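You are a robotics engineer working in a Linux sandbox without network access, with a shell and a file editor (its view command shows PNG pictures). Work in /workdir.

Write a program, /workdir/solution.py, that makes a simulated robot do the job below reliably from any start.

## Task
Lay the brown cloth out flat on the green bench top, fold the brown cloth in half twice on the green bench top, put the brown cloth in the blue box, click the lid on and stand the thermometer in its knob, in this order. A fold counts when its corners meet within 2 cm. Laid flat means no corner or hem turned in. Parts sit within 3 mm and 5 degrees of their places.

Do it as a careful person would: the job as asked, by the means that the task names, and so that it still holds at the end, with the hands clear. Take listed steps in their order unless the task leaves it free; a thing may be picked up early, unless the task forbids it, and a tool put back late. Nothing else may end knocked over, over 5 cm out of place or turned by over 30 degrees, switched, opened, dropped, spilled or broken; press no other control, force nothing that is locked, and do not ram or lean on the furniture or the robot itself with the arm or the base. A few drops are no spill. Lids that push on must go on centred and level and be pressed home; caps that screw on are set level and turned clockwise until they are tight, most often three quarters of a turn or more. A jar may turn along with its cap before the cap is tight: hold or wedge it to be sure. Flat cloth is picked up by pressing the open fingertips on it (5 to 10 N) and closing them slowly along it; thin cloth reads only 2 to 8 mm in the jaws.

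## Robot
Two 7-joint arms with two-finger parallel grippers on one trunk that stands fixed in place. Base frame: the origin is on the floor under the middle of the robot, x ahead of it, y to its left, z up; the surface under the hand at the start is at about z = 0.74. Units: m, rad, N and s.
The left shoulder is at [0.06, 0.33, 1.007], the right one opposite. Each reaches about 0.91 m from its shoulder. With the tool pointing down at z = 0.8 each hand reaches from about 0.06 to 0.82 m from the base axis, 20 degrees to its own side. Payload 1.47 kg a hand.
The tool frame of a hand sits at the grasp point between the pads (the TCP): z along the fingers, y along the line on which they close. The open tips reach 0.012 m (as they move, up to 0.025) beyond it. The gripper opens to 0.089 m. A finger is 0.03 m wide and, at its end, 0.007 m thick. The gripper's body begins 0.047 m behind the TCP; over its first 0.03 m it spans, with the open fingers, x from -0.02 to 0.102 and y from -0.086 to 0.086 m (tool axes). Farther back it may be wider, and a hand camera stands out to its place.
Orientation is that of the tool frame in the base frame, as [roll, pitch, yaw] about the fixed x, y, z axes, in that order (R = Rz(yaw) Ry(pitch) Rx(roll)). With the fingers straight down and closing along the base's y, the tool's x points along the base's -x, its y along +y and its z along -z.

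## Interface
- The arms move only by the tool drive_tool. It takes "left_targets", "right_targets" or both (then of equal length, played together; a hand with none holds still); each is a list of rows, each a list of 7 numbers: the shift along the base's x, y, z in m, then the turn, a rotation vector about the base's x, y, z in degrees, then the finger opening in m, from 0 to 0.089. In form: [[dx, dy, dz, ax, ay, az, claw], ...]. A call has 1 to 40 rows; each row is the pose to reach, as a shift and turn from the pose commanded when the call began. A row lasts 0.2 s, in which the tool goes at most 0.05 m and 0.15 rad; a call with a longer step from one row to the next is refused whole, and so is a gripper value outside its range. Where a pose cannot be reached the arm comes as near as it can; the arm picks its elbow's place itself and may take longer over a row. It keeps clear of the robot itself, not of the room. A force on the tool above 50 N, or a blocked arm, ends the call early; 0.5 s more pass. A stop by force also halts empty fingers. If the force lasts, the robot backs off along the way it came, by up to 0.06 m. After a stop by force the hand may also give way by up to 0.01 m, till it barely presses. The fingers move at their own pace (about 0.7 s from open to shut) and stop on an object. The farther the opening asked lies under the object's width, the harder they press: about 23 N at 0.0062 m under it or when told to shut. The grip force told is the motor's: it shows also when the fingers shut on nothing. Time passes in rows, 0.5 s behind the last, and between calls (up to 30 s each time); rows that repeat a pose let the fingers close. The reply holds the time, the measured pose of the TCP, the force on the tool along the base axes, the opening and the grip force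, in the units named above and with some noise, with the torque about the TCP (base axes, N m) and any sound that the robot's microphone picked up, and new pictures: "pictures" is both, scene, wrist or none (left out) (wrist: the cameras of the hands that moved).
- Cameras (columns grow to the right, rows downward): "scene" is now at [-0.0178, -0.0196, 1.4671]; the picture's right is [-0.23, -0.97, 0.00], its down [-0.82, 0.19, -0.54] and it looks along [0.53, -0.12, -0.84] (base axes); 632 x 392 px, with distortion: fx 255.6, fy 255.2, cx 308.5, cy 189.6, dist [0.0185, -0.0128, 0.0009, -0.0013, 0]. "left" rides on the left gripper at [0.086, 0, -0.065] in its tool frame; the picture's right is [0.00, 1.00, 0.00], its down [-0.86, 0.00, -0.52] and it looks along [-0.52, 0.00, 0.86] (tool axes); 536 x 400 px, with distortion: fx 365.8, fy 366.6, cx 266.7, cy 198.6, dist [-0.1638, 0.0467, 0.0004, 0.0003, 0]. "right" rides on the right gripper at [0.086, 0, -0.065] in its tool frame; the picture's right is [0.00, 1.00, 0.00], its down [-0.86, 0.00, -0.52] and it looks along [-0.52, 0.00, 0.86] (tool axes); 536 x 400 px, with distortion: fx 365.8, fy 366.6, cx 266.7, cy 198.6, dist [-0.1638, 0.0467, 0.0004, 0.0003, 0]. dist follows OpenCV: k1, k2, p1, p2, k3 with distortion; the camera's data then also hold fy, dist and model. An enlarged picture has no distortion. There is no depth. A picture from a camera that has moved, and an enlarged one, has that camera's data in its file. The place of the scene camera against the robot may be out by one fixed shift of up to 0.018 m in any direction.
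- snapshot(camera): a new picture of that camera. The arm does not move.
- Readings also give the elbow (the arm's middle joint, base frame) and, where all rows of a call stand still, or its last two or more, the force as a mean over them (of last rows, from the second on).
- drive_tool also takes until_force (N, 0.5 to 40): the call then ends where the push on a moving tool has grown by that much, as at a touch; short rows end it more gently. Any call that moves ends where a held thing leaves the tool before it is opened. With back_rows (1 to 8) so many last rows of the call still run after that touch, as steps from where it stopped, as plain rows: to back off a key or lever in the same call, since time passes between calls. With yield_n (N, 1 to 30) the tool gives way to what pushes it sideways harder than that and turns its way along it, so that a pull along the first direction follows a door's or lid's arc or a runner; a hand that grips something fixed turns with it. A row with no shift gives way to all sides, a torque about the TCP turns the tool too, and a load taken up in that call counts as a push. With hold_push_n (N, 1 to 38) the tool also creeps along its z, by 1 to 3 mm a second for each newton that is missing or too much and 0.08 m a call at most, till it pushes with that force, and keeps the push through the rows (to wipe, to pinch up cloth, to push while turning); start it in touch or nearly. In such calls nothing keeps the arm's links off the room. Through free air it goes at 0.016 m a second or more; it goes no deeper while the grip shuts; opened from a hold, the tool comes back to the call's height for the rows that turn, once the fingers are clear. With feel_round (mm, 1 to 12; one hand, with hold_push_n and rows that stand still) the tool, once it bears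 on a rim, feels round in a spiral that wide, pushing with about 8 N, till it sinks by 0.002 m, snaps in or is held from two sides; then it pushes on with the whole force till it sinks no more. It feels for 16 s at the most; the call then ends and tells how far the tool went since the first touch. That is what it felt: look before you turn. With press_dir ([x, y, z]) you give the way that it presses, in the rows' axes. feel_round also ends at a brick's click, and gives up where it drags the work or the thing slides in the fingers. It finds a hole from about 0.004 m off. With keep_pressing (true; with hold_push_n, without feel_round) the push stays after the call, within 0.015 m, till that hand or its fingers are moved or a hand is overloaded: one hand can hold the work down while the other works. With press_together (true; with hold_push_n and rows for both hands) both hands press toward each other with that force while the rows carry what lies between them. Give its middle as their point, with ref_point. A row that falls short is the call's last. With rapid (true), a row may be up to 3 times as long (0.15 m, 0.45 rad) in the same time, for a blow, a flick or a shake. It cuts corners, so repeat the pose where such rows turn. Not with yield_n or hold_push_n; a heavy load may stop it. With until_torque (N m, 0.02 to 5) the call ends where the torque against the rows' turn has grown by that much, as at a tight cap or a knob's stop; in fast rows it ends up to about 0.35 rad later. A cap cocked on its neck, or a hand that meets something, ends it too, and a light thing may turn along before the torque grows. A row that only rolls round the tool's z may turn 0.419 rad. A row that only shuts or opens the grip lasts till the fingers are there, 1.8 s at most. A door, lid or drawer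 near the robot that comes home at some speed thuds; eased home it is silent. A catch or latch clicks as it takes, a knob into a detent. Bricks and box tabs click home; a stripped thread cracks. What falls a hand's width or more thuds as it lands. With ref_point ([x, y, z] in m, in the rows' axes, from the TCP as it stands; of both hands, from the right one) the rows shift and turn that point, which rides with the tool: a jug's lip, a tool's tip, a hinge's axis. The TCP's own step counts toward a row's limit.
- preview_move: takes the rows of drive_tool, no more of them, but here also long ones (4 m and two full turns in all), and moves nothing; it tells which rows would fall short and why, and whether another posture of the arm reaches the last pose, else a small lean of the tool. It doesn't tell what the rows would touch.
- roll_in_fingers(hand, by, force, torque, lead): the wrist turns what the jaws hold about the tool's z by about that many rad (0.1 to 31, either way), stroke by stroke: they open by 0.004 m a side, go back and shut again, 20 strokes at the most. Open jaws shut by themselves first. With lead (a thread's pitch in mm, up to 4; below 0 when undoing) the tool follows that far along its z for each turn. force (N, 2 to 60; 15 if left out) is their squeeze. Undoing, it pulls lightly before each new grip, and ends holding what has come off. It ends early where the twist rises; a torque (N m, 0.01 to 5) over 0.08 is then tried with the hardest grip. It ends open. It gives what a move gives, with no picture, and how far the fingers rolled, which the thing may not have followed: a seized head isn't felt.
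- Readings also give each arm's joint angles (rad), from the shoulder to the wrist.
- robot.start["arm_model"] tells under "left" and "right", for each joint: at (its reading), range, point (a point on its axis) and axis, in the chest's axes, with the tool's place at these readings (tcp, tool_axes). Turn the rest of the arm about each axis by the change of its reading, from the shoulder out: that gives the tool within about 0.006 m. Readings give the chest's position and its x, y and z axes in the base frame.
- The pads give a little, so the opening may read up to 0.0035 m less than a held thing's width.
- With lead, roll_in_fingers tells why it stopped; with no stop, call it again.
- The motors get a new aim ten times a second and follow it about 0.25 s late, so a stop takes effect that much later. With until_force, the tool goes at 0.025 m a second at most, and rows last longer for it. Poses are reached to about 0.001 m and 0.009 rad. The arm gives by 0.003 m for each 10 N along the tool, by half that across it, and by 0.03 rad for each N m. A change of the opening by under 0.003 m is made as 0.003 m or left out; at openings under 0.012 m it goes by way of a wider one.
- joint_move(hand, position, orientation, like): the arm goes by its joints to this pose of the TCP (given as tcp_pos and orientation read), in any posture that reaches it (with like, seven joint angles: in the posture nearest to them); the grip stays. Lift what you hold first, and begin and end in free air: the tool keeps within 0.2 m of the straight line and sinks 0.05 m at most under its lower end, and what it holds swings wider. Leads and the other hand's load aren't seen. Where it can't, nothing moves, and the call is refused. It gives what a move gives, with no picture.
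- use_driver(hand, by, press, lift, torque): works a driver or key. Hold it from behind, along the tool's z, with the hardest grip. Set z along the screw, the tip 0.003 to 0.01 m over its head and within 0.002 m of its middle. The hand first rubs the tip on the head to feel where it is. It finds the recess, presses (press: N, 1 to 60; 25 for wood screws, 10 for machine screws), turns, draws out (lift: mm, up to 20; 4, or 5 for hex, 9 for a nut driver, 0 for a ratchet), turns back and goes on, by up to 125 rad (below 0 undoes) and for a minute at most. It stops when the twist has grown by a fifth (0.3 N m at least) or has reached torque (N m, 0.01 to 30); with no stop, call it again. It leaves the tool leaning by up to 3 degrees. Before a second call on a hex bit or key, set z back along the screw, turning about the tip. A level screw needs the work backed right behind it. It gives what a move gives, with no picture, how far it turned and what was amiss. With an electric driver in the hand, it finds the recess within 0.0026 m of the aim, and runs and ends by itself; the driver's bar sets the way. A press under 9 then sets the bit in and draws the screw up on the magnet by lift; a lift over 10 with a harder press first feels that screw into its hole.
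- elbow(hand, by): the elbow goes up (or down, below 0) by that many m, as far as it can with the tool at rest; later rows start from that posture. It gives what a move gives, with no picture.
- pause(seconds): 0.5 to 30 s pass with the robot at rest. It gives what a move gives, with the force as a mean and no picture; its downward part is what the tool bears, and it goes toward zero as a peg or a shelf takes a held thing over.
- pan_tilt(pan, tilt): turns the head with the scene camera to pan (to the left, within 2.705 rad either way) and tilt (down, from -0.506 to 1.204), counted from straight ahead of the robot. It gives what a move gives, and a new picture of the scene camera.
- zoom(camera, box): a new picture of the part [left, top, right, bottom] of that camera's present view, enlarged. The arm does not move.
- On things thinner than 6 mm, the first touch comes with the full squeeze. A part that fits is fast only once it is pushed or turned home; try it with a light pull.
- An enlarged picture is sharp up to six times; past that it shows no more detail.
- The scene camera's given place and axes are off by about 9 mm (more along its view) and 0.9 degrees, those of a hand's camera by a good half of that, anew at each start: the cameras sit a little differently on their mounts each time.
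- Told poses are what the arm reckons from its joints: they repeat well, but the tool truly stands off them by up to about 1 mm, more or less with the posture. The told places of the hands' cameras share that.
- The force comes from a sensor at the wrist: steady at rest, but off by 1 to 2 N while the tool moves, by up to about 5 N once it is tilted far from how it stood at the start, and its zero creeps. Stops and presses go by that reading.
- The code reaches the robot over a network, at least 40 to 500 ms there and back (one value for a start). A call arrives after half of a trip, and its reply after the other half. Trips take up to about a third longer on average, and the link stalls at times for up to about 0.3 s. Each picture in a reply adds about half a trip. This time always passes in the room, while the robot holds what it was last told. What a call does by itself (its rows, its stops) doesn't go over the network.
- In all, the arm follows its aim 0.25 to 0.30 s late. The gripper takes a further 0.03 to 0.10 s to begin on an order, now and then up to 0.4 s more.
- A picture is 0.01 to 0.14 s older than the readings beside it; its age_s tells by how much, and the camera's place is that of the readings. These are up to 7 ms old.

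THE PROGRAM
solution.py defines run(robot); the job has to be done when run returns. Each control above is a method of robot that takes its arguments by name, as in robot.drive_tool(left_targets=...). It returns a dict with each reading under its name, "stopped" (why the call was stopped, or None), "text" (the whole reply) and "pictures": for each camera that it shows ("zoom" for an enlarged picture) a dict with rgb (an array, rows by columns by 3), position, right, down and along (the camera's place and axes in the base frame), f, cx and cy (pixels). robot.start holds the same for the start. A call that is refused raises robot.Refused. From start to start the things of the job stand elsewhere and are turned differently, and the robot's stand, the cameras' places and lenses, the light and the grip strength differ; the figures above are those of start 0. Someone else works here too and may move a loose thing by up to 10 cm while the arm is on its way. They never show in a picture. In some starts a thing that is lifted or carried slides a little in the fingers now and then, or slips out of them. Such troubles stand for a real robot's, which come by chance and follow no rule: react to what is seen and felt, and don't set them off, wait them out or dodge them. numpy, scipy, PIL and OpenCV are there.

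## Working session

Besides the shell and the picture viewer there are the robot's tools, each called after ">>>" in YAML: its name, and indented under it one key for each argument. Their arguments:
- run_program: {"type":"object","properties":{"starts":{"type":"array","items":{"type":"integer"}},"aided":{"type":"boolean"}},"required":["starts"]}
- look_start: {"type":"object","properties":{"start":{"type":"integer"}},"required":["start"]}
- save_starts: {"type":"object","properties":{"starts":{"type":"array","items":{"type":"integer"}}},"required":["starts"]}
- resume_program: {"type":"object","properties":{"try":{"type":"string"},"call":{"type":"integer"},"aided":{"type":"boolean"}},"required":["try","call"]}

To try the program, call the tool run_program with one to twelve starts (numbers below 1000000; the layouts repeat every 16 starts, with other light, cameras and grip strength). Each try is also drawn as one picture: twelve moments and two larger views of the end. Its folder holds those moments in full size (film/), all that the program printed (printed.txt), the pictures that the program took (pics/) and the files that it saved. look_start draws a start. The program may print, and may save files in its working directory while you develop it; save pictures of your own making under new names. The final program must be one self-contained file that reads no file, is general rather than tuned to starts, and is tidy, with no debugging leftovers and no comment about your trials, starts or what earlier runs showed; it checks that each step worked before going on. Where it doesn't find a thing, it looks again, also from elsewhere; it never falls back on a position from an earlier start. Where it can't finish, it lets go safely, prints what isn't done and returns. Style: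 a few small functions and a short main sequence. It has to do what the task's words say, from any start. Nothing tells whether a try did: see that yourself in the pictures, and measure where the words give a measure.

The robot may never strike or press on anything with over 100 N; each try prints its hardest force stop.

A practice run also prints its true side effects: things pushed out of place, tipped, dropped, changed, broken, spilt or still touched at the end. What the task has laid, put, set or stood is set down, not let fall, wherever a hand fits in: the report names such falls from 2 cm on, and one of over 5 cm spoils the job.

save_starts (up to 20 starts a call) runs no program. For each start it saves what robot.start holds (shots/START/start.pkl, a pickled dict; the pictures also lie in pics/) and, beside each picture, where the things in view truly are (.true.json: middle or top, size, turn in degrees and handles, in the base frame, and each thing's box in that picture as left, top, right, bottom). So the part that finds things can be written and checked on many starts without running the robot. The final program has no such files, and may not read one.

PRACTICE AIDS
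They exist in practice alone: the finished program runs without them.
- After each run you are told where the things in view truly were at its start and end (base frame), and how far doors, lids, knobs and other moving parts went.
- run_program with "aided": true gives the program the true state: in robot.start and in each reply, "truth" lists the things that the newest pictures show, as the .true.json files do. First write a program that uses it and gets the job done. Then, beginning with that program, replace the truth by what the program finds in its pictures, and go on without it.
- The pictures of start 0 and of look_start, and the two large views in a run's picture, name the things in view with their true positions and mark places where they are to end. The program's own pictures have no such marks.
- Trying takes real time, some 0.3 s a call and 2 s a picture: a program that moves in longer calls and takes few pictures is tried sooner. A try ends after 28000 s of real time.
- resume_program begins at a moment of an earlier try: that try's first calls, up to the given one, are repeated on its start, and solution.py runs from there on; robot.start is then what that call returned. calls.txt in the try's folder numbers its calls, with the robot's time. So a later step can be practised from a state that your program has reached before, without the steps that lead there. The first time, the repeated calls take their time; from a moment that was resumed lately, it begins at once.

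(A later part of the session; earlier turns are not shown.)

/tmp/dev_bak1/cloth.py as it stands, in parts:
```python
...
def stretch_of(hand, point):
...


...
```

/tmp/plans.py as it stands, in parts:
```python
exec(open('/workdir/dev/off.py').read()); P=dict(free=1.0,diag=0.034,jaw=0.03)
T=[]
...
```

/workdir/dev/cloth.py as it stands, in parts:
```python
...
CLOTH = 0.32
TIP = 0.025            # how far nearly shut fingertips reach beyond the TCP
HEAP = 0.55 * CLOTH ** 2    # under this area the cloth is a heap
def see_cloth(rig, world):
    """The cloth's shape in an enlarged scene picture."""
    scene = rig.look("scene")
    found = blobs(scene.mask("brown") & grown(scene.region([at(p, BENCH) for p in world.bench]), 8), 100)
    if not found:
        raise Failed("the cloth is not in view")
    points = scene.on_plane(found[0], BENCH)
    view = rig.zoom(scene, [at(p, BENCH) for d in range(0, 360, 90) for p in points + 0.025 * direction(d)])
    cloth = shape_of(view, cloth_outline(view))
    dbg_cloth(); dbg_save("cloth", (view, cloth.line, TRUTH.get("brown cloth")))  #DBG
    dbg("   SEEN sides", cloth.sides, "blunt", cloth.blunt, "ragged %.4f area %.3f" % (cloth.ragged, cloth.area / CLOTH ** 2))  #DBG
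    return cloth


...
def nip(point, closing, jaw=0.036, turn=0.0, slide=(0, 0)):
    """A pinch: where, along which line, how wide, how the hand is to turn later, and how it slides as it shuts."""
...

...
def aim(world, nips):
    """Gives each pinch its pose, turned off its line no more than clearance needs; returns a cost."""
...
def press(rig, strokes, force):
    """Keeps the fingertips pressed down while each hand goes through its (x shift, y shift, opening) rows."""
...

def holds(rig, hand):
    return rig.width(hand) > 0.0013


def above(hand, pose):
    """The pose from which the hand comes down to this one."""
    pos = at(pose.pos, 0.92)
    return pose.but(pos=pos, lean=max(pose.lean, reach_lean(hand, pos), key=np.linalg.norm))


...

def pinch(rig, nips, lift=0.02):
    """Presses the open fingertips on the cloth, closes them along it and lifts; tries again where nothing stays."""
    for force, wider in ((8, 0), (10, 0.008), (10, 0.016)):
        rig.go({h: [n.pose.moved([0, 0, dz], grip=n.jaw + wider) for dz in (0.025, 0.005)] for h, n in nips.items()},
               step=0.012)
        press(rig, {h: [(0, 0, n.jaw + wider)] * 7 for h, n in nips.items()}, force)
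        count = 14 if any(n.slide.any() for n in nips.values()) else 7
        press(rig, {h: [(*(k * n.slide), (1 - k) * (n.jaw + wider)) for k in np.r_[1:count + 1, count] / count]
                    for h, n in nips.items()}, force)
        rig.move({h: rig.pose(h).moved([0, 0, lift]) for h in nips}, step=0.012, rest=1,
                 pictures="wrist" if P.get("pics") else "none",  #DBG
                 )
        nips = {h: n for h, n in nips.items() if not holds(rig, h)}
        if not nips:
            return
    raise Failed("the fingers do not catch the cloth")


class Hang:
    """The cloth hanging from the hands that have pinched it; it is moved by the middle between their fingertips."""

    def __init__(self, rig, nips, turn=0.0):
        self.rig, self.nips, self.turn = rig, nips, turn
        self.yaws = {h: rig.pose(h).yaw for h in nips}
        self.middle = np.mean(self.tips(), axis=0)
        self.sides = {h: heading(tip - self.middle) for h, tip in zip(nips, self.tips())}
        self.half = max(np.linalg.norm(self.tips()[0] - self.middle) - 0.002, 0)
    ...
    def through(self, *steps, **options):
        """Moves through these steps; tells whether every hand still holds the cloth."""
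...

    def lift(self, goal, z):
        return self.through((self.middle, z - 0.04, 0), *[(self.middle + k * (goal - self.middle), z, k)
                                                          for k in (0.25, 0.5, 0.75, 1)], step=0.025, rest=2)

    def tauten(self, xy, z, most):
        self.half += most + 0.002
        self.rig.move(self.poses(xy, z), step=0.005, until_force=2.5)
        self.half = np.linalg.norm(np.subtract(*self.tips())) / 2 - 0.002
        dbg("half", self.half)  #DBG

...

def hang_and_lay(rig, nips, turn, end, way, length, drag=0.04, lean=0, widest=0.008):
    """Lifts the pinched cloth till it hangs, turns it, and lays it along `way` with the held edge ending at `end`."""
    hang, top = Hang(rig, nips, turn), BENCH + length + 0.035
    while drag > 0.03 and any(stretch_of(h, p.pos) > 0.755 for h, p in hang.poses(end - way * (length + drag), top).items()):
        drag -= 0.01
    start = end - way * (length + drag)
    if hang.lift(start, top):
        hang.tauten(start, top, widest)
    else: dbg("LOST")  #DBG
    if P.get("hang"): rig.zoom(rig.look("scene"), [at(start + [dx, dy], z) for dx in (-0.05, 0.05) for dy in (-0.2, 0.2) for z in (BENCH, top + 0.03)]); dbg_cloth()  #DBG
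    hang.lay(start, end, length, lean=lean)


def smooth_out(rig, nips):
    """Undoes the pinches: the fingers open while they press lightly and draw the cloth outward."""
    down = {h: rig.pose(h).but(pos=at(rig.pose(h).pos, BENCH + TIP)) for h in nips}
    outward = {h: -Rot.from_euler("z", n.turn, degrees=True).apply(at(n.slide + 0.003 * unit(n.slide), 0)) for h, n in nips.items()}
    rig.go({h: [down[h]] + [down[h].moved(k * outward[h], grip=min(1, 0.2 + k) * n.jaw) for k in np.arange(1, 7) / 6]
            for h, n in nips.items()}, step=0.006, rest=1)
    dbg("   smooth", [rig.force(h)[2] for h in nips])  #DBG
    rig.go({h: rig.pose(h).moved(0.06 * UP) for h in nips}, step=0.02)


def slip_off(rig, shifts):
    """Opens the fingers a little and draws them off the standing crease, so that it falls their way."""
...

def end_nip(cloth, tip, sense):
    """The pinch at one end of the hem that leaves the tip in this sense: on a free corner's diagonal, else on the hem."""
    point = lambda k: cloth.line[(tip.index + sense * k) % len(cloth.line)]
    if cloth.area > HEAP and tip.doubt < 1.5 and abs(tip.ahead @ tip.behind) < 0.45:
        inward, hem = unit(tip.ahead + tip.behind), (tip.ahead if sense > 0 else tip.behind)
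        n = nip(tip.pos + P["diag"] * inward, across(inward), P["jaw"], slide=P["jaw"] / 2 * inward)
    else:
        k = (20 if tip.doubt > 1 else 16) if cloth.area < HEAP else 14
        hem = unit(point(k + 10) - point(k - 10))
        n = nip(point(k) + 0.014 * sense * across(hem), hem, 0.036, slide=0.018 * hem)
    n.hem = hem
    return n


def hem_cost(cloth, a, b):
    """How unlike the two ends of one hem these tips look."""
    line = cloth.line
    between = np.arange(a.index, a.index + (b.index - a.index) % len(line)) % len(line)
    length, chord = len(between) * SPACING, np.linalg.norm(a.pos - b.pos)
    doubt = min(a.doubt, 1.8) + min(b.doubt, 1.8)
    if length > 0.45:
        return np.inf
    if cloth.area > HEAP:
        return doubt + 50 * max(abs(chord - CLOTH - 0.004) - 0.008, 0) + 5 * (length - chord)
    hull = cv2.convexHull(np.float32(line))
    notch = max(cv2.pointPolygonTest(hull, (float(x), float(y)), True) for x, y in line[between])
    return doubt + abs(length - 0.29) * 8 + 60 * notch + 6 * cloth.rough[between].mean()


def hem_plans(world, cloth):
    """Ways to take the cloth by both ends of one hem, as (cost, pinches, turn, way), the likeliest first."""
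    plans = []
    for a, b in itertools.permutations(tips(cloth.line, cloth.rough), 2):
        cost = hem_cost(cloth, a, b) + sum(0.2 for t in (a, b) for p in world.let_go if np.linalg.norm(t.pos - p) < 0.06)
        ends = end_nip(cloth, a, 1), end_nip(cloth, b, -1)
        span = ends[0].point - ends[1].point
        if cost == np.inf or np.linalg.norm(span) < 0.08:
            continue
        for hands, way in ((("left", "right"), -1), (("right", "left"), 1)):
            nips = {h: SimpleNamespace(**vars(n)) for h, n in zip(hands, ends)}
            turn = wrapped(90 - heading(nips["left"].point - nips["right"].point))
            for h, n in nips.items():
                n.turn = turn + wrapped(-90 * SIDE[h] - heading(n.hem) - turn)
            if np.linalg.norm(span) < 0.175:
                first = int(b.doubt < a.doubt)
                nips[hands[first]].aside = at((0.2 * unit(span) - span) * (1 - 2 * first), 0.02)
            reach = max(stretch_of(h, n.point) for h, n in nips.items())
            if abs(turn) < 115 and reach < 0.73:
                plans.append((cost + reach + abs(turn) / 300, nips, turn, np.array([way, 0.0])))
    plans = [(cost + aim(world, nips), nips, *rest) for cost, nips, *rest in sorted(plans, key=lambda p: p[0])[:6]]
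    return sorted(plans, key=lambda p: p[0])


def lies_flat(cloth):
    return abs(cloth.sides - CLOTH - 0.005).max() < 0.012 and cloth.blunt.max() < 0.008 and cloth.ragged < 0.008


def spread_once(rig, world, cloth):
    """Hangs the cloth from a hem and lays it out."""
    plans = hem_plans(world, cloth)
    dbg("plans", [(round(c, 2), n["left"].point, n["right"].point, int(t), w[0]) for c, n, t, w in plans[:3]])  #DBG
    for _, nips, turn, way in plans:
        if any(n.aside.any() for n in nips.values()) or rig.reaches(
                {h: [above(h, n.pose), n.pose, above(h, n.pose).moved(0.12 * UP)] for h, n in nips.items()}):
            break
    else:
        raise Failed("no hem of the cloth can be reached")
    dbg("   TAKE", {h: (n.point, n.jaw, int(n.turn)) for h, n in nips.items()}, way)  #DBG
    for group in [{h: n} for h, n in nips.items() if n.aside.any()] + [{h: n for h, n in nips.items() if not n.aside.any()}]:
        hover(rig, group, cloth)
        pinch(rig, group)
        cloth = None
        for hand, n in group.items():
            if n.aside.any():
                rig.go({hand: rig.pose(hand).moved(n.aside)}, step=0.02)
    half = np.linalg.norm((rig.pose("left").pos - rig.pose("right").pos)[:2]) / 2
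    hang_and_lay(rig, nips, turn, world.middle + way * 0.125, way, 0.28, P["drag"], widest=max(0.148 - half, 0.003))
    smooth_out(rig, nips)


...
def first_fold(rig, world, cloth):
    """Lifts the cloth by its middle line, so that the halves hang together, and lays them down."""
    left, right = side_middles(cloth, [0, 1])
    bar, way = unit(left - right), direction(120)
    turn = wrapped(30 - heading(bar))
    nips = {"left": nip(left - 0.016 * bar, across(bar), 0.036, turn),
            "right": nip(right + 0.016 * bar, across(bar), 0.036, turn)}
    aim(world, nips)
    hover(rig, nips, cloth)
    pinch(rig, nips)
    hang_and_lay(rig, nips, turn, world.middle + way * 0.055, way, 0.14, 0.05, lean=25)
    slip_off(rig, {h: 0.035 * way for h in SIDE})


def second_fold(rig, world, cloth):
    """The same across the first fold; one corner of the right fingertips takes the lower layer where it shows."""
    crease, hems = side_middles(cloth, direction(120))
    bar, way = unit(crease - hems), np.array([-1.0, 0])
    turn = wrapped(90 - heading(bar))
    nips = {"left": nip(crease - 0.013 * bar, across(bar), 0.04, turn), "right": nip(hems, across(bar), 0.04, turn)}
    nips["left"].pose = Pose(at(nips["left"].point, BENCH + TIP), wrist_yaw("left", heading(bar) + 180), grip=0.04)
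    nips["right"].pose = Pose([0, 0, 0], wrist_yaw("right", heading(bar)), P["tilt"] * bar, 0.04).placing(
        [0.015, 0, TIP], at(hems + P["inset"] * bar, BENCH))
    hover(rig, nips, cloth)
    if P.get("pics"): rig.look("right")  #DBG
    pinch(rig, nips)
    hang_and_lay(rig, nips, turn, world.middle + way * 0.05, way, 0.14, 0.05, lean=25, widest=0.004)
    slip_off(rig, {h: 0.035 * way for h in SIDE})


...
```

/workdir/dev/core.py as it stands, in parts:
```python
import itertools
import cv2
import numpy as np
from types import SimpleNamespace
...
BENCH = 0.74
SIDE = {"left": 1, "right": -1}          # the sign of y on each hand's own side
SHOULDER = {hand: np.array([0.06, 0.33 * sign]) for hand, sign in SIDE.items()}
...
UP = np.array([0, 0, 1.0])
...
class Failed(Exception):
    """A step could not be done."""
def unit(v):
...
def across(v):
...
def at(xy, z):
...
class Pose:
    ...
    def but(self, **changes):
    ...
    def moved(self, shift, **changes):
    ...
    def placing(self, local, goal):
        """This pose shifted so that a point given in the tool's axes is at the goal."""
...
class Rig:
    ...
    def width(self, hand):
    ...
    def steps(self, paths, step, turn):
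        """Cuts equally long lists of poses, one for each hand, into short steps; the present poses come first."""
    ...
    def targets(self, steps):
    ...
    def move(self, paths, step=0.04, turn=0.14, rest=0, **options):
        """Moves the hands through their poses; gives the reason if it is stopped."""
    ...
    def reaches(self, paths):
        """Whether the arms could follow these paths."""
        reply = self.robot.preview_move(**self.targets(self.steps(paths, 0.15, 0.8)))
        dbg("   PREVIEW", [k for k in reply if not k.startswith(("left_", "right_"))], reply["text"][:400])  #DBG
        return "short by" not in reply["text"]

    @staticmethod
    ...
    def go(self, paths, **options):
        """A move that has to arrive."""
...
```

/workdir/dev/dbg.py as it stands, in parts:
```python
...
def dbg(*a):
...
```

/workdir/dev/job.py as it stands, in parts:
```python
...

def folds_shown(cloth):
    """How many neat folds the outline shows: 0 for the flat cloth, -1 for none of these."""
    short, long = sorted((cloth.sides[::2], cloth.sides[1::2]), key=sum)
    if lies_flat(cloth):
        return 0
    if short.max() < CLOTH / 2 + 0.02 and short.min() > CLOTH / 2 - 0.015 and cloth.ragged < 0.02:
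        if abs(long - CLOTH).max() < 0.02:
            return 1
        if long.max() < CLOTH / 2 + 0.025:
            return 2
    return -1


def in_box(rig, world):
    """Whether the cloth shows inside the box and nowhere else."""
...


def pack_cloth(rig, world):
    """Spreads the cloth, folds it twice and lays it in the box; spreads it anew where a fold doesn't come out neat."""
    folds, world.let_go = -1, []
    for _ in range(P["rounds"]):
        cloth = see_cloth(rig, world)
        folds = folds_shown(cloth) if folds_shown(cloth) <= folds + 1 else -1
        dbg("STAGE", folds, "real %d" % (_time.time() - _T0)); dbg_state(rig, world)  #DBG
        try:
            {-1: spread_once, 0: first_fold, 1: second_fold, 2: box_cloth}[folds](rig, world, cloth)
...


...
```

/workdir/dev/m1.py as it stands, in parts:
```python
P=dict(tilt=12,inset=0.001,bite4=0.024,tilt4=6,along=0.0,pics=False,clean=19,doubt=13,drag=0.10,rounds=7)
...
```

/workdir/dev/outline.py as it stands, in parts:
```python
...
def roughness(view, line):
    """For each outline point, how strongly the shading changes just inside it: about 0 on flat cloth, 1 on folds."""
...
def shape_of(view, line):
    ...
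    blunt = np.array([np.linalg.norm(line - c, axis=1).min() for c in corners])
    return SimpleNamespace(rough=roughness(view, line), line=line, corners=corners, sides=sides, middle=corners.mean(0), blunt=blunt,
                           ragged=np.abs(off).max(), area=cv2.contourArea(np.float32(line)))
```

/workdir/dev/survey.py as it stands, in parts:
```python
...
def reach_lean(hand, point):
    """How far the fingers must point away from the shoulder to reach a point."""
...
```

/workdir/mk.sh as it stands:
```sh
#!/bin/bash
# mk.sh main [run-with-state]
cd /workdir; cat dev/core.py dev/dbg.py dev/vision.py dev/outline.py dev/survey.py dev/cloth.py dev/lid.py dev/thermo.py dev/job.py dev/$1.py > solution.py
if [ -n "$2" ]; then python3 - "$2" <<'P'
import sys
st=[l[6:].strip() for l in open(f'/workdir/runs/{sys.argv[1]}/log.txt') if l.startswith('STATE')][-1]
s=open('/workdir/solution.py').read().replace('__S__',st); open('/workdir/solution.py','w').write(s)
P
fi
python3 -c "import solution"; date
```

View /workdir/pics/a.png

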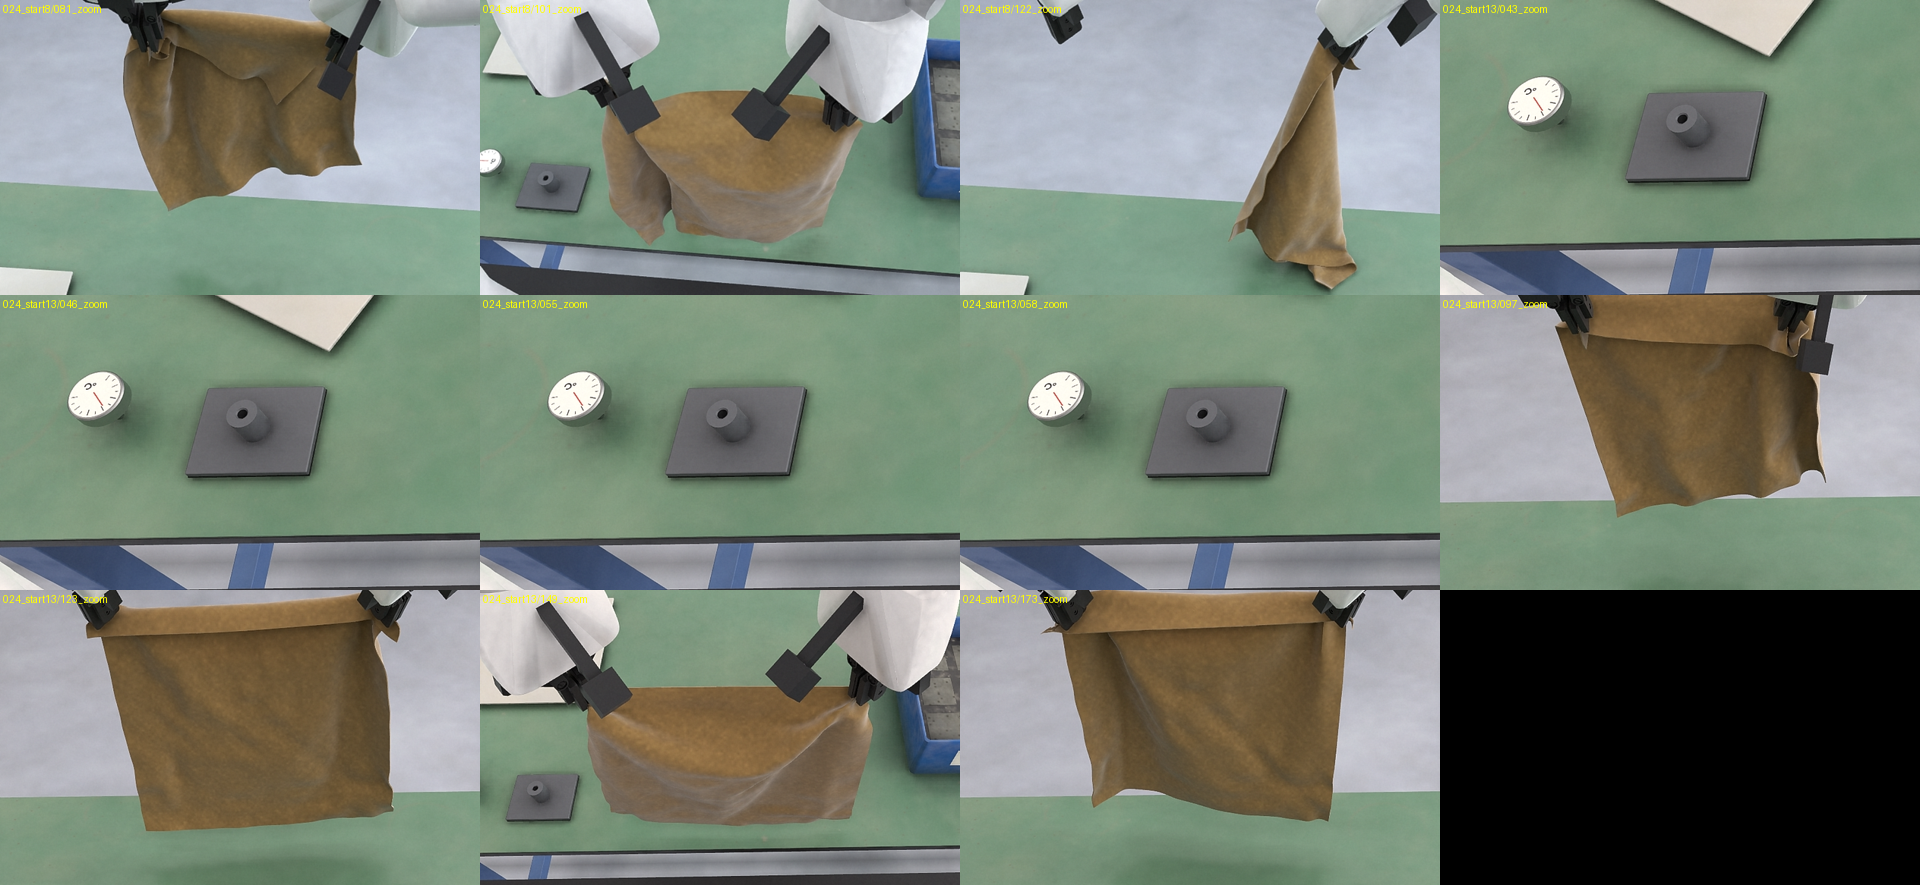

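```bash
cd /workdir && grep SEEN runs/024_start0/log.txt runs/024_start13/log.txt | cut -d: -f2 | sed -n '4,5p;8,10p'; python3 - <<'E'
s=open('dev/core.py').read()
s=s.replace('''        reply = self.robot.preview_move(**self.targets(self.steps(paths, 0.15, 0.8)))
        dbg("   PREVIEW", [k for k in reply if not k.startswith(("left_", "right_"))], reply["text"][:400])  #DBG
        return "short by" not in reply["text"]
''','''        text = self.robot.preview_move(**self.targets(self.steps(paths, 0.15, 0.8)))["text"]
        dbg("   PREVIEW", text[:300].replace("\\n", " "))  #DBG
        return all(float(short) < 0.004 for short in re.findall(r"short by ([\\d.]+) m", text))
''').replace("import itertools\n","import itertools\nimport re\n")
open('dev/core.py','w').write(s)

s=open('dev/outline.py').read()
a=s.index('    return SimpleNamespace(rough=roughness')
s=s[:a]+'''    return SimpleNamespace(line=line, rough=roughness(view, line), corners=corners, sides=sides, middle=corners.mean(0),
                           blunt=blunt.max(), dent=off.max(), bulge=-off.min(), area=cv2.contourArea(np.float32(line)))
'''
open('dev/outline.py','w').write(s)

s=open('dev/cloth.py').read()
s=s.replace('''"blunt", cloth.blunt, "ragged %.4f area %.3f" % (cloth.ragged, cloth.area / CLOTH ** 2))''','''"blunt %.4f dent %.4f bulge %.4f area %.3f" % (cloth.blunt, cloth.dent, cloth.bulge, cloth.area / CLOTH ** 2))''')
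a=s.index('def holds('); b=s.index('def above(')
s=s[:a]+'''def holds(rig, hand, least=0.0007):
    return rig.width(hand) > least


'''+s[b:]
a=s.index('def pinch('); b=s.index('class Hang')
s=s[:a]+'''def pinch(rig, nips, least=0.0017):
    """Presses the open fingertips on the cloth, closes them along it and lifts; tries again where too little stays."""
    grips = {h: (n.pose, n.slide) for h, n in nips.items()}
    for force in (8, 10, 10):
        rig.go({h: [pose.moved(dz * UP) for dz in (0.025, 0.005)] for h, (pose, _) in grips.items()}, step=0.012)
        press(rig, {h: [(0, 0, pose.grip)] * 7 for h, (pose, _) in grips.items()}, force)
        count = 12 if any(slide.any() for _, slide in grips.values()) else 7
        press(rig, {h: [(*(k * slide), (1 - k) * pose.grip) for k in np.r_[1:count + 1, count] / count]
                    for h, (pose, slide) in grips.items()}, force)
        rig.move({h: rig.pose(h).moved(0.02 * UP) for h in grips}, step=0.012, rest=1,
                 pictures="wrist" if P.get("pics") else "none",  #DBG
                 )
        grips = {h: (pose.moved(at(slide, 0), grip=pose.grip + 0.008), np.zeros(2))
                 for h, (pose, slide) in grips.items() if not holds(rig, h, least)}
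        if not grips:
            return
    raise Failed("the fingers do not catch the cloth")


'''+s[b:]
s=s.replace('''    def lift(self, goal, z):
        return self.through((self.middle, z - 0.04, 0), *[(self.middle + k * (goal - self.middle), z, k)
                                                          for k in (0.25, 0.5, 0.75, 1)], step=0.025, rest=2)
''','''    def lift(self, goal, z):
        """Lifts straight up at first, then goes on toward the goal while it turns."""
        low = min(z - 0.04, BENCH + 0.14)
        return self.through(*[(self.middle + k * (goal - self.middle), low + min(1, 1.5 * k) * (z - low), k)
                              for k in (0, 0.25, 0.5, 0.75, 1)], step=0.025, rest=2)
''')
s=s.replace("    if hang.lift(start, top):\n        hang.tauten(start, top, widest)\n    else: dbg(\"LOST\")  #DBG\n",
"    if hang.lift(start, top) and widest > hang.half + 0.003:\n        hang.tauten(start, top, widest)\n    if not all(holds(rig, h) for h in nips): dbg(\"LOST\")  #DBG\n")
s=s.replace("drag=0.04, lean=0, widest=0.008):","drag, widest, lean=0):")
s=s.replace('''    def tauten(self, xy, z, most):
        self.half += most + 0.002
''','''    def tauten(self, xy, z, widest):
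        """Draws the hands apart till the cloth between them is taut."""
        self.half = widest
''')
s=s.replace('''    half = np.linalg.norm((rig.pose("left").pos - rig.pose("right").pos)[:2]) / 2
    hang_and_lay(rig, nips, turn, world.middle + way * 0.125, way, 0.28, P["drag"], widest=max(0.148 - half, 0.003))
''','''    hang_and_lay(rig, nips, turn, world.middle + way * 0.125, way, 0.28, P["drag"], 0.125 if all(n.free for n in nips.values()) else 0.14)
''')
s=s.replace("way, 0.14, 0.05, lean=25, widest=0.004)","way, 0.14, 0.05, 0.0, lean=25)").replace("way, 0.14, 0.05, lean=25)","way, 0.14, 0.05, 0.0, lean=25)")
a=s.index('def end_nip'); b=s.index('def hem_cost')
s=s[:a]+'''def end_nip(cloth, tip, sense):
    """The pinch at one end of the hem that leaves the tip in this sense: on a free corner's diagonal, else on the hem."""
    point = lambda k: cloth.line[(tip.index + sense * k) % len(cloth.line)]
    free = cloth.area > HEAP and tip.doubt < 1.5 and abs(tip.ahead @ tip.behind) < 0.45
    if free:
        inward, hem = unit(tip.ahead + tip.behind), (tip.ahead if sense > 0 else tip.behind)
        n = nip(tip.pos + P["diag"] * inward, across(inward), P["jaw"], slide=P["jaw"] / 2 * inward)
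    else:
        k = (20 if tip.doubt > 1 else 16) if cloth.area < HEAP else 14
        hem = unit(point(k + 10) - point(k - 10))
        n = nip(point(k) + 0.014 * sense * across(hem), hem, 0.04, slide=0.012 * hem * (cloth.area > HEAP))
        inward = hem
    n.hem, n.inward, n.free = hem, inward, free
    return n


'''+s[b:]
s=s.replace("at(n.slide + 0.003 * unit(n.slide), 0)) for h, n in nips.items()}","at(n.inward * (n.jaw / 2 + 0.002), 0)) for h, n in nips.items()}")
s=s.replace("sum(0.2 for t in (a, b) for p in world.let_go if","sum(world.shun for t in (a, b) for p in world.let_go if")
s=s.replace("reach < 0.73","reach < 0.715")
a=s.index('def lies_flat'); b=s.index('def spread_once')
s=s[:a]+'''def fetch(rig, world, cloth):
    """Takes a cloth that offers no hem at its middle, by feel, and lays it down at the work place."""
    point = cloth.line.mean(0)
    hand = min(SIDE, key=lambda h: stretch_of(h, point))
    nips = {hand: nip(point, across(point - SHOULDER[hand]), 0.05)}
    aim(world, nips)
    pose = nips[hand].pose.but(lean=reach_lean(hand, at(point, BENCH))).placing([0, 0, TIP], at(point, BENCH))
    rig.go({hand: [above(hand, pose), pose.moved(0.12 * UP)]})
    rig.move({hand: pose}, step=0.01, until_force=4)
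    nips[hand].pose = rig.pose(hand)
    pinch(rig, nips)
    hang = Hang(rig, nips)
    hang.through((hang.middle, BENCH + 0.38), (world.middle + [0.12, 0], BENCH + 0.36), (world.middle - [0.1, 0], BENCH + 0.02))
    slip_off(rig, {hand: np.zeros(2)})


'''+s[b:]
s=s.replace("{h: [above(h, n.pose), n.pose, above(h, n.pose).moved(0.12 * UP)] for h, n in nips.items()}):","{h: [above(h, n.pose), n.pose] for h, n in nips.items()}):")
s=s.replace('''        raise Failed("no hem of the cloth can be reached")
''','''        return fetch(rig, world, cloth)
''')
open('dev/cloth.py','w').write(s)

s=open('dev/job.py').read()
a=s.index('def folds_shown'); b=s.index('def in_box')
s=s[:a]+'''def folds_shown(cloth, slack=0.0):
    """How many neat folds the outline shows: 0 for the flat cloth, -1 for none of these."""
    short, long = sorted((cloth.sides[::2], cloth.sides[1::2]), key=sum)
    if abs(cloth.sides - CLOTH - 0.005).max() < 0.012 + slack:
        return 0 if max(cloth.blunt, cloth.dent, cloth.bulge / 2) < 0.008 + slack else -1
    if abs(short - CLOTH / 2).max() < 0.018 and max(cloth.dent, cloth.bulge) < 0.02:
        if abs(long - CLOTH).max() < 0.02:
            return 1
        if long.max() < CLOTH / 2 + 0.025:
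            return 2
    return -1


'''+s[b:]
s=s.replace('''    folds, world.let_go = -1, []
    for _ in range(P["rounds"]):
        cloth = see_cloth(rig, world)
        folds = folds_shown(cloth) if folds_shown(cloth) <= folds + 1 else -1
''','''    folds, world.let_go = -1, []
    for k in range(P["rounds"]):
        cloth = see_cloth(rig, world)
        shown = folds_shown(cloth, 0.001 * np.clip(k - 3, 0, 6))
        folds = shown if shown <= folds + 1 else -1
''').replace('''(rig, world, cloth)
        except Failed as trouble:
''','''(rig, world, cloth)
            world.shun = 0.2
        except Failed as trouble:
            world.shun = 1.5
''')
open('dev/job.py','w').write(s)
s=open('dev/m1.py').read()
s='P=dict(tilt=12,inset=0.001,bite4=0.024,tilt4=6,along=0.0,pics=False,drag=0.11,rounds=9,diag=0.037,jaw=0.036)\n'+s.split('\n',1)[1]
open('dev/m1.py','w').write(s)
E
grep -n "hang_and_lay(rig" dev/cloth.py; ./mk.sh m1; sed -i 's/P=dict(free=1.0,diag=0.034,jaw=0.03)/P=dict(diag=0.037,jaw=0.036)/' /tmp/plans.py; python3 /tmp/plans.py 5 380 runs/024_*
```

```text
   SEEN sides [0.3123 0.3191 0.3311 0.2907] blunt [0.0024 0.0133 0.0055 0.005 ] ragged 0.0305 area 0.953
   SEEN sides [0.328  0.3223 0.3213 0.328 ] blunt [0.0038 0.0027 0.0003 0.0033] ragged 0.0112 area 1.030
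   SEEN sides [0.3231 0.3218 0.3302 0.3237] blunt [0.0006 0.0014 0.0032 0.0048] ragged 0.0076 area 1.028
   SEEN sides [0.3302 0.3166 0.3231 0.3244] blunt [0.0007 0.0027 0.0027 0.0047] ragged 0.0052 area 1.024
   SEEN sides [0.3244 0.3245 0.3289 0.3219] blunt [0.0025 0.0024 0.0007 0.0042] ragged 0.0035 area 1.032
170:def hang_and_lay(rig, nips, turn, end, way, length, drag, widest, lean=0):
293:    hang_and_lay(rig, nips, turn, world.middle + way * 0.125, way, 0.28, P["drag"], 0.125 if all(n.free for n in nips.values()) else 0.14)
314:    hang_and_lay(rig, nips, turn, world.middle + way * 0.055, way, 0.14, 0.05, 0.0, lean=25)
330:    hang_and_lay(rig, nips, turn, world.middle + way * 0.05, way, 0.14, 0.05, 0.0, lean=25)
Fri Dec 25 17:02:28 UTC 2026
```

View /workdir/pics/a.png

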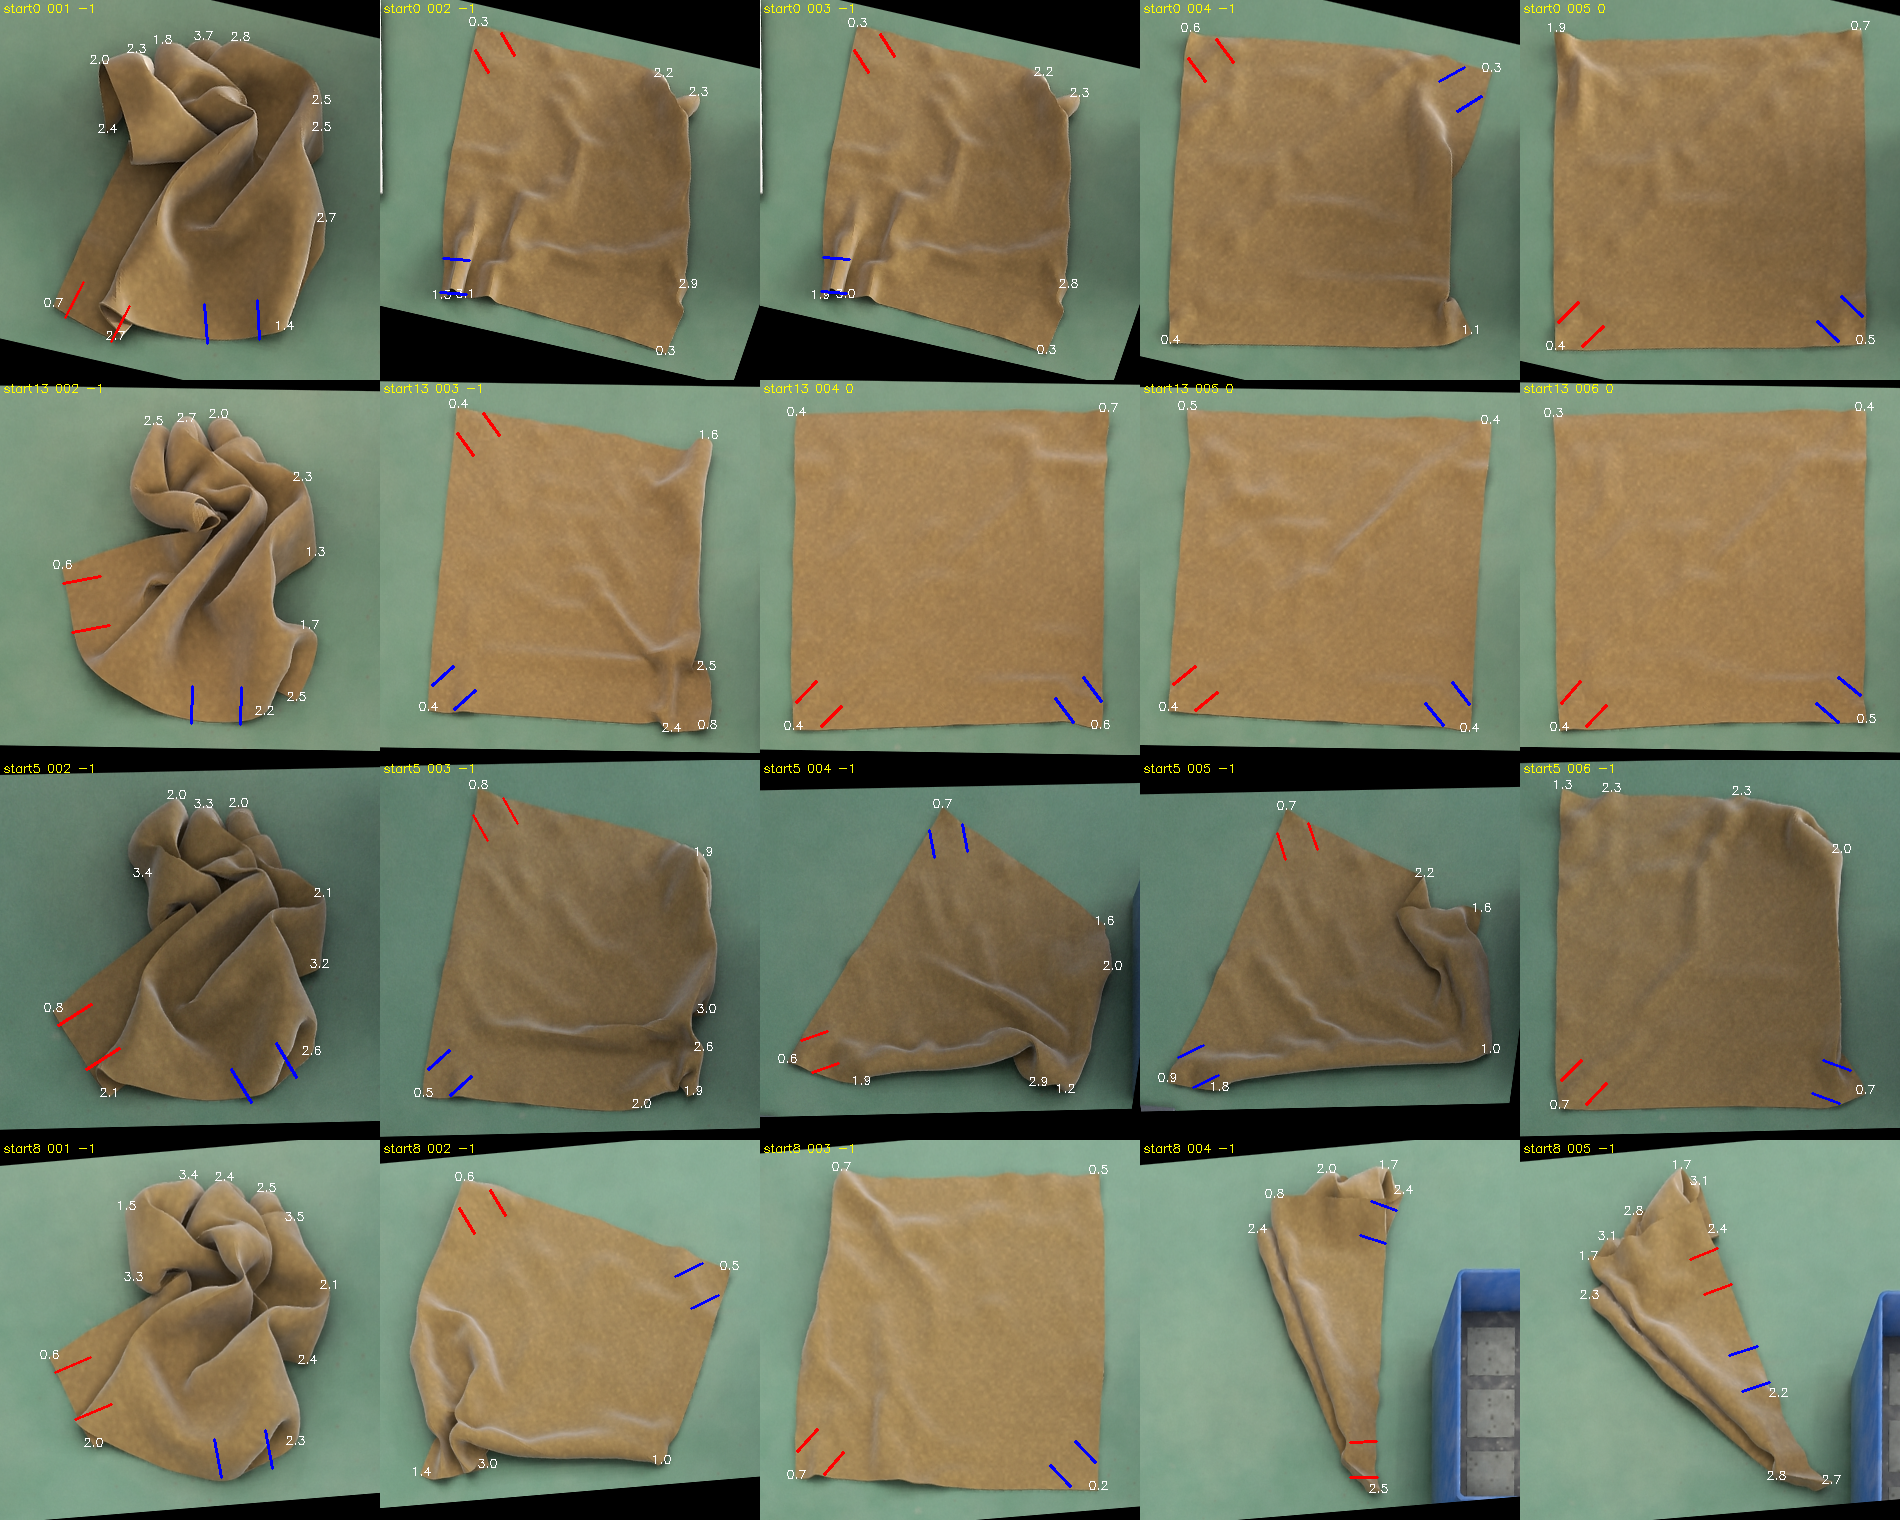

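```bash
cd /workdir && python3 - <<'E'
s=open('dev/cloth.py').read()
s=s.replace("    if hang.lift(start, top) and widest > hang.half + 0.003:\n","    if hang.lift(start, top):\n")
s=s.replace("        self.half = widest\n","        self.half = max(widest, self.half + 0.006)\n")
s=s.replace("free = cloth.area > HEAP and tip.doubt < 1.5 and","free = tip.doubt < (1.5 if cloth.area > HEAP else 1.0) and")
s=s.replace('''slide=P["jaw"] / 2 * inward)''','''slide=P["jaw"] / 2 * inward * (cloth.area > HEAP))''')
open('dev/cloth.py','w').write(s)
E
./mk.sh m1
```

```text
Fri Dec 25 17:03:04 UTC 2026
```

>>> run_program:
  starts: [0,5,8,11]
  aided: true

```text
start 0: the program ran to its end; ended at 447 s after 194 calls; force stops 0; side effects: none; picture: runs/025_start0/film.png
truly, at the start (base frame, m): brown cloth middle [0.44, -0.105, 0.758], its own corners [[0.477, -0.031, 0.741], [0.545, -0.1, 0.742], [0.331, -0.171, 0.741], [0.345, 0.009, 0.742]], 33% lying open; green bench top top [0.6, -0.1, 0.74], turned -90.0 degrees; blue box top [0.47, -0.425, 0.798], turned -90.0 degrees; thermometer middle [0.311, 0.16, 0.76], turned 68.0 degrees; white lid middle [0.599, 0.144, 0.76], turned 70.0 degrees; blue box middle [0.47, -0.425, 0.791], turned -90.0 degrees; thermometer stand middle [0.33, 0.225, 0.758], turned -90.0 degrees
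truly, at the end (base frame, m): brown cloth middle [0.483, -0.029, 0.744], its own corners [[0.586, 0.167, 0.741], [0.654, -0.132, 0.749], [0.356, -0.217, 0.742], [0.365, 0.054, 0.75]], 85% lying open; green bench top top [0.6, -0.1, 0.74], turned -90.0 degrees; blue box top [0.47, -0.425, 0.798], turned -90.0 degrees; thermometer middle [0.311, 0.16, 0.76], turned 68.0 degrees; white lid middle [0.601, 0.284, 0.76], turned 90.0 degrees; blue box middle [0.47, -0.425, 0.791], turned -90.0 degrees; thermometer stand middle [0.33, 0.225, 0.758], turned -90.0 degrees
Trouble: the cloth does not come out neat
Not done: folding and packing the cloth; clicking the lid on; standing the thermometer in the knob

start 5: the program ran to its end; ended at 448 s after 220 calls; force stops 0; side effects: none; picture: runs/025_start5/film.png
truly, at the start (base frame, m): brown cloth middle [0.443, -0.038, 0.755], its own corners [[0.5, 0.003, 0.741], [0.547, -0.057, 0.749], [0.336, -0.086, 0.741], [0.395, 0.085, 0.742]], 30% lying open; green bench top top [0.6, 0.0, 0.74], turned -90.0 degrees; blue box top [0.47, -0.325, 0.798], turned -90.0 degrees; thermometer middle [0.325, 0.114, 0.76], turned 130.0 degrees; white lid middle [0.54, 0.387, 0.76], turned 111.0 degrees; thermometer stand middle [0.309, 0.218, 0.758], turned -95.0 degrees; blue box middle [0.47, -0.325, 0.791], turned -90.0 degrees
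truly, at the end (base frame, m): brown cloth middle [0.476, -0.341, 0.806], its own corners [[0.553, -0.265, 0.799], [0.532, -0.266, 0.813], [0.56, -0.285, 0.799], [0.548, -0.261, 0.8]], 25% lying open; green bench top top [0.6, 0.0, 0.74], turned -90.0 degrees; thermometer middle [0.325, 0.333, 0.76], turned 49.0 degrees; white lid middle [0.47, -0.325, 0.854], turned 90.0 degrees; blue box middle [0.47, -0.325, 0.791], turned -90.0 degrees; thermometer stand middle [0.309, 0.218, 0.758], turned -95.0 degrees
Trouble: a move was cut short: stopped in row 7 (left hand): the force on the tool changed by as much as was asked; the commanded pose now lies on the row's line, as far along as the tool got
Trouble: a move was cut short: stopped in row 6 (left hand): the force on the tool changed by as much as was asked; the commanded pose now lies on the row's line, as far along as the tool got
Trouble: a move was cut short: stopped in row 6 (left hand): the force on the tool changed by as much as was asked; the commanded pose now lies on the row's line, as far along as the tool got
Trouble: a move was cut short: stopped in row 6 (left hand): the force on the tool changed by as much as was asked; the commanded pose now lies on the row's line, as far along as the tool got
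Not done: standing the thermometer in the knob

start 8: the program ran to its end; ended at 436 s after 189 calls; force stops 0; side effects: none; picture: runs/025_start8/film.png
truly, at the start (base frame, m): brown cloth middle [0.397, 0.034, 0.757], its own corners [[0.457, 0.062, 0.741], [0.497, -0.005, 0.743], [0.279, 0.01, 0.741], [0.369, 0.16, 0.742]], 31% lying open; green bench top top [0.55, 0.05, 0.74], turned -90.0 degrees; blue box top [0.42, -0.275, 0.798], turned -90.0 degrees; thermometer middle [0.298, 0.465, 0.76], turned 0.0 degrees; white lid middle [0.584, 0.379, 0.76], turned -17.0 degrees; blue box middle [0.42, -0.275, 0.791], turned -90.0 degrees; thermometer stand middle [0.28, 0.375, 0.758], turned -90.0 degrees
truly, at the end (base frame, m): brown cloth middle [0.53, 0.081, 0.746], its own corners [[0.612, 0.005, 0.751], [0.603, 0.01, 0.76], [0.593, -0.002, 0.741], [0.612, 0.01, 0.741]], 26% lying open; green bench top top [0.55, 0.05, 0.74], turned -90.0 degrees; blue box top [0.42, -0.275, 0.798], turned -90.0 degrees; thermometer middle [0.298, 0.465, 0.76], turned 0.0 degrees; white lid middle [0.585, 0.44, 0.76], turned 0.0 degrees; thermometer stand middle [0.28, 0.375, 0.758], turned -90.0 degrees; blue box middle [0.42, -0.275, 0.791], turned -90.0 degrees
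Trouble: the cloth does not come out neat
Not done: folding and packing the cloth; clicking the lid on; standing the thermometer in the knob

start 11: the program ran to its end; ended at 499 s after 233 calls; force stops 0; side effects: none; picture: runs/025_start11/film.png
truly, at the start (base frame, m): brown cloth middle [0.58, 0.005, 0.756], its own corners [[0.616, 0.06, 0.741], [0.668, 0.025, 0.741], [0.488, -0.059, 0.741], [0.506, 0.12, 0.742]], 31% lying open; green bench top top [0.7, 0.0, 0.74], turned -90.0 degrees; blue box top [0.57, -0.325, 0.798], turned -90.0 degrees; thermometer middle [0.431, 0.18, 0.76], turned 160.0 degrees; white lid middle [0.677, 0.335, 0.76], turned 147.0 degrees; blue box middle [0.57, -0.325, 0.791], turned -90.0 degrees; thermometer stand middle [0.43, 0.325, 0.758], turned -90.0 degrees
truly, at the end (base frame, m): brown cloth middle [0.661, -0.063, 0.749], its own corners [[0.786, -0.139, 0.749], [0.619, -0.151, 0.747], [0.637, -0.182, 0.746], [0.675, -0.009, 0.741]], 32% lying open; green bench top top [0.7, 0.0, 0.74], turned -90.0 degrees; blue box top [0.57, -0.325, 0.798], turned -90.0 degrees; thermometer middle [0.51, 0.416, 0.76], turned 75.0 degrees; white lid middle [0.697, 0.395, 0.76], turned 180.0 degrees; thermometer stand middle [0.43, 0.325, 0.758], turned -90.0 degrees; blue box middle [0.57, -0.325, 0.791], turned -90.0 degrees
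Trouble: the cloth does not come out neat
Not done: folding and packing the cloth; clicking the lid on; standing the thermometer in the knob
```

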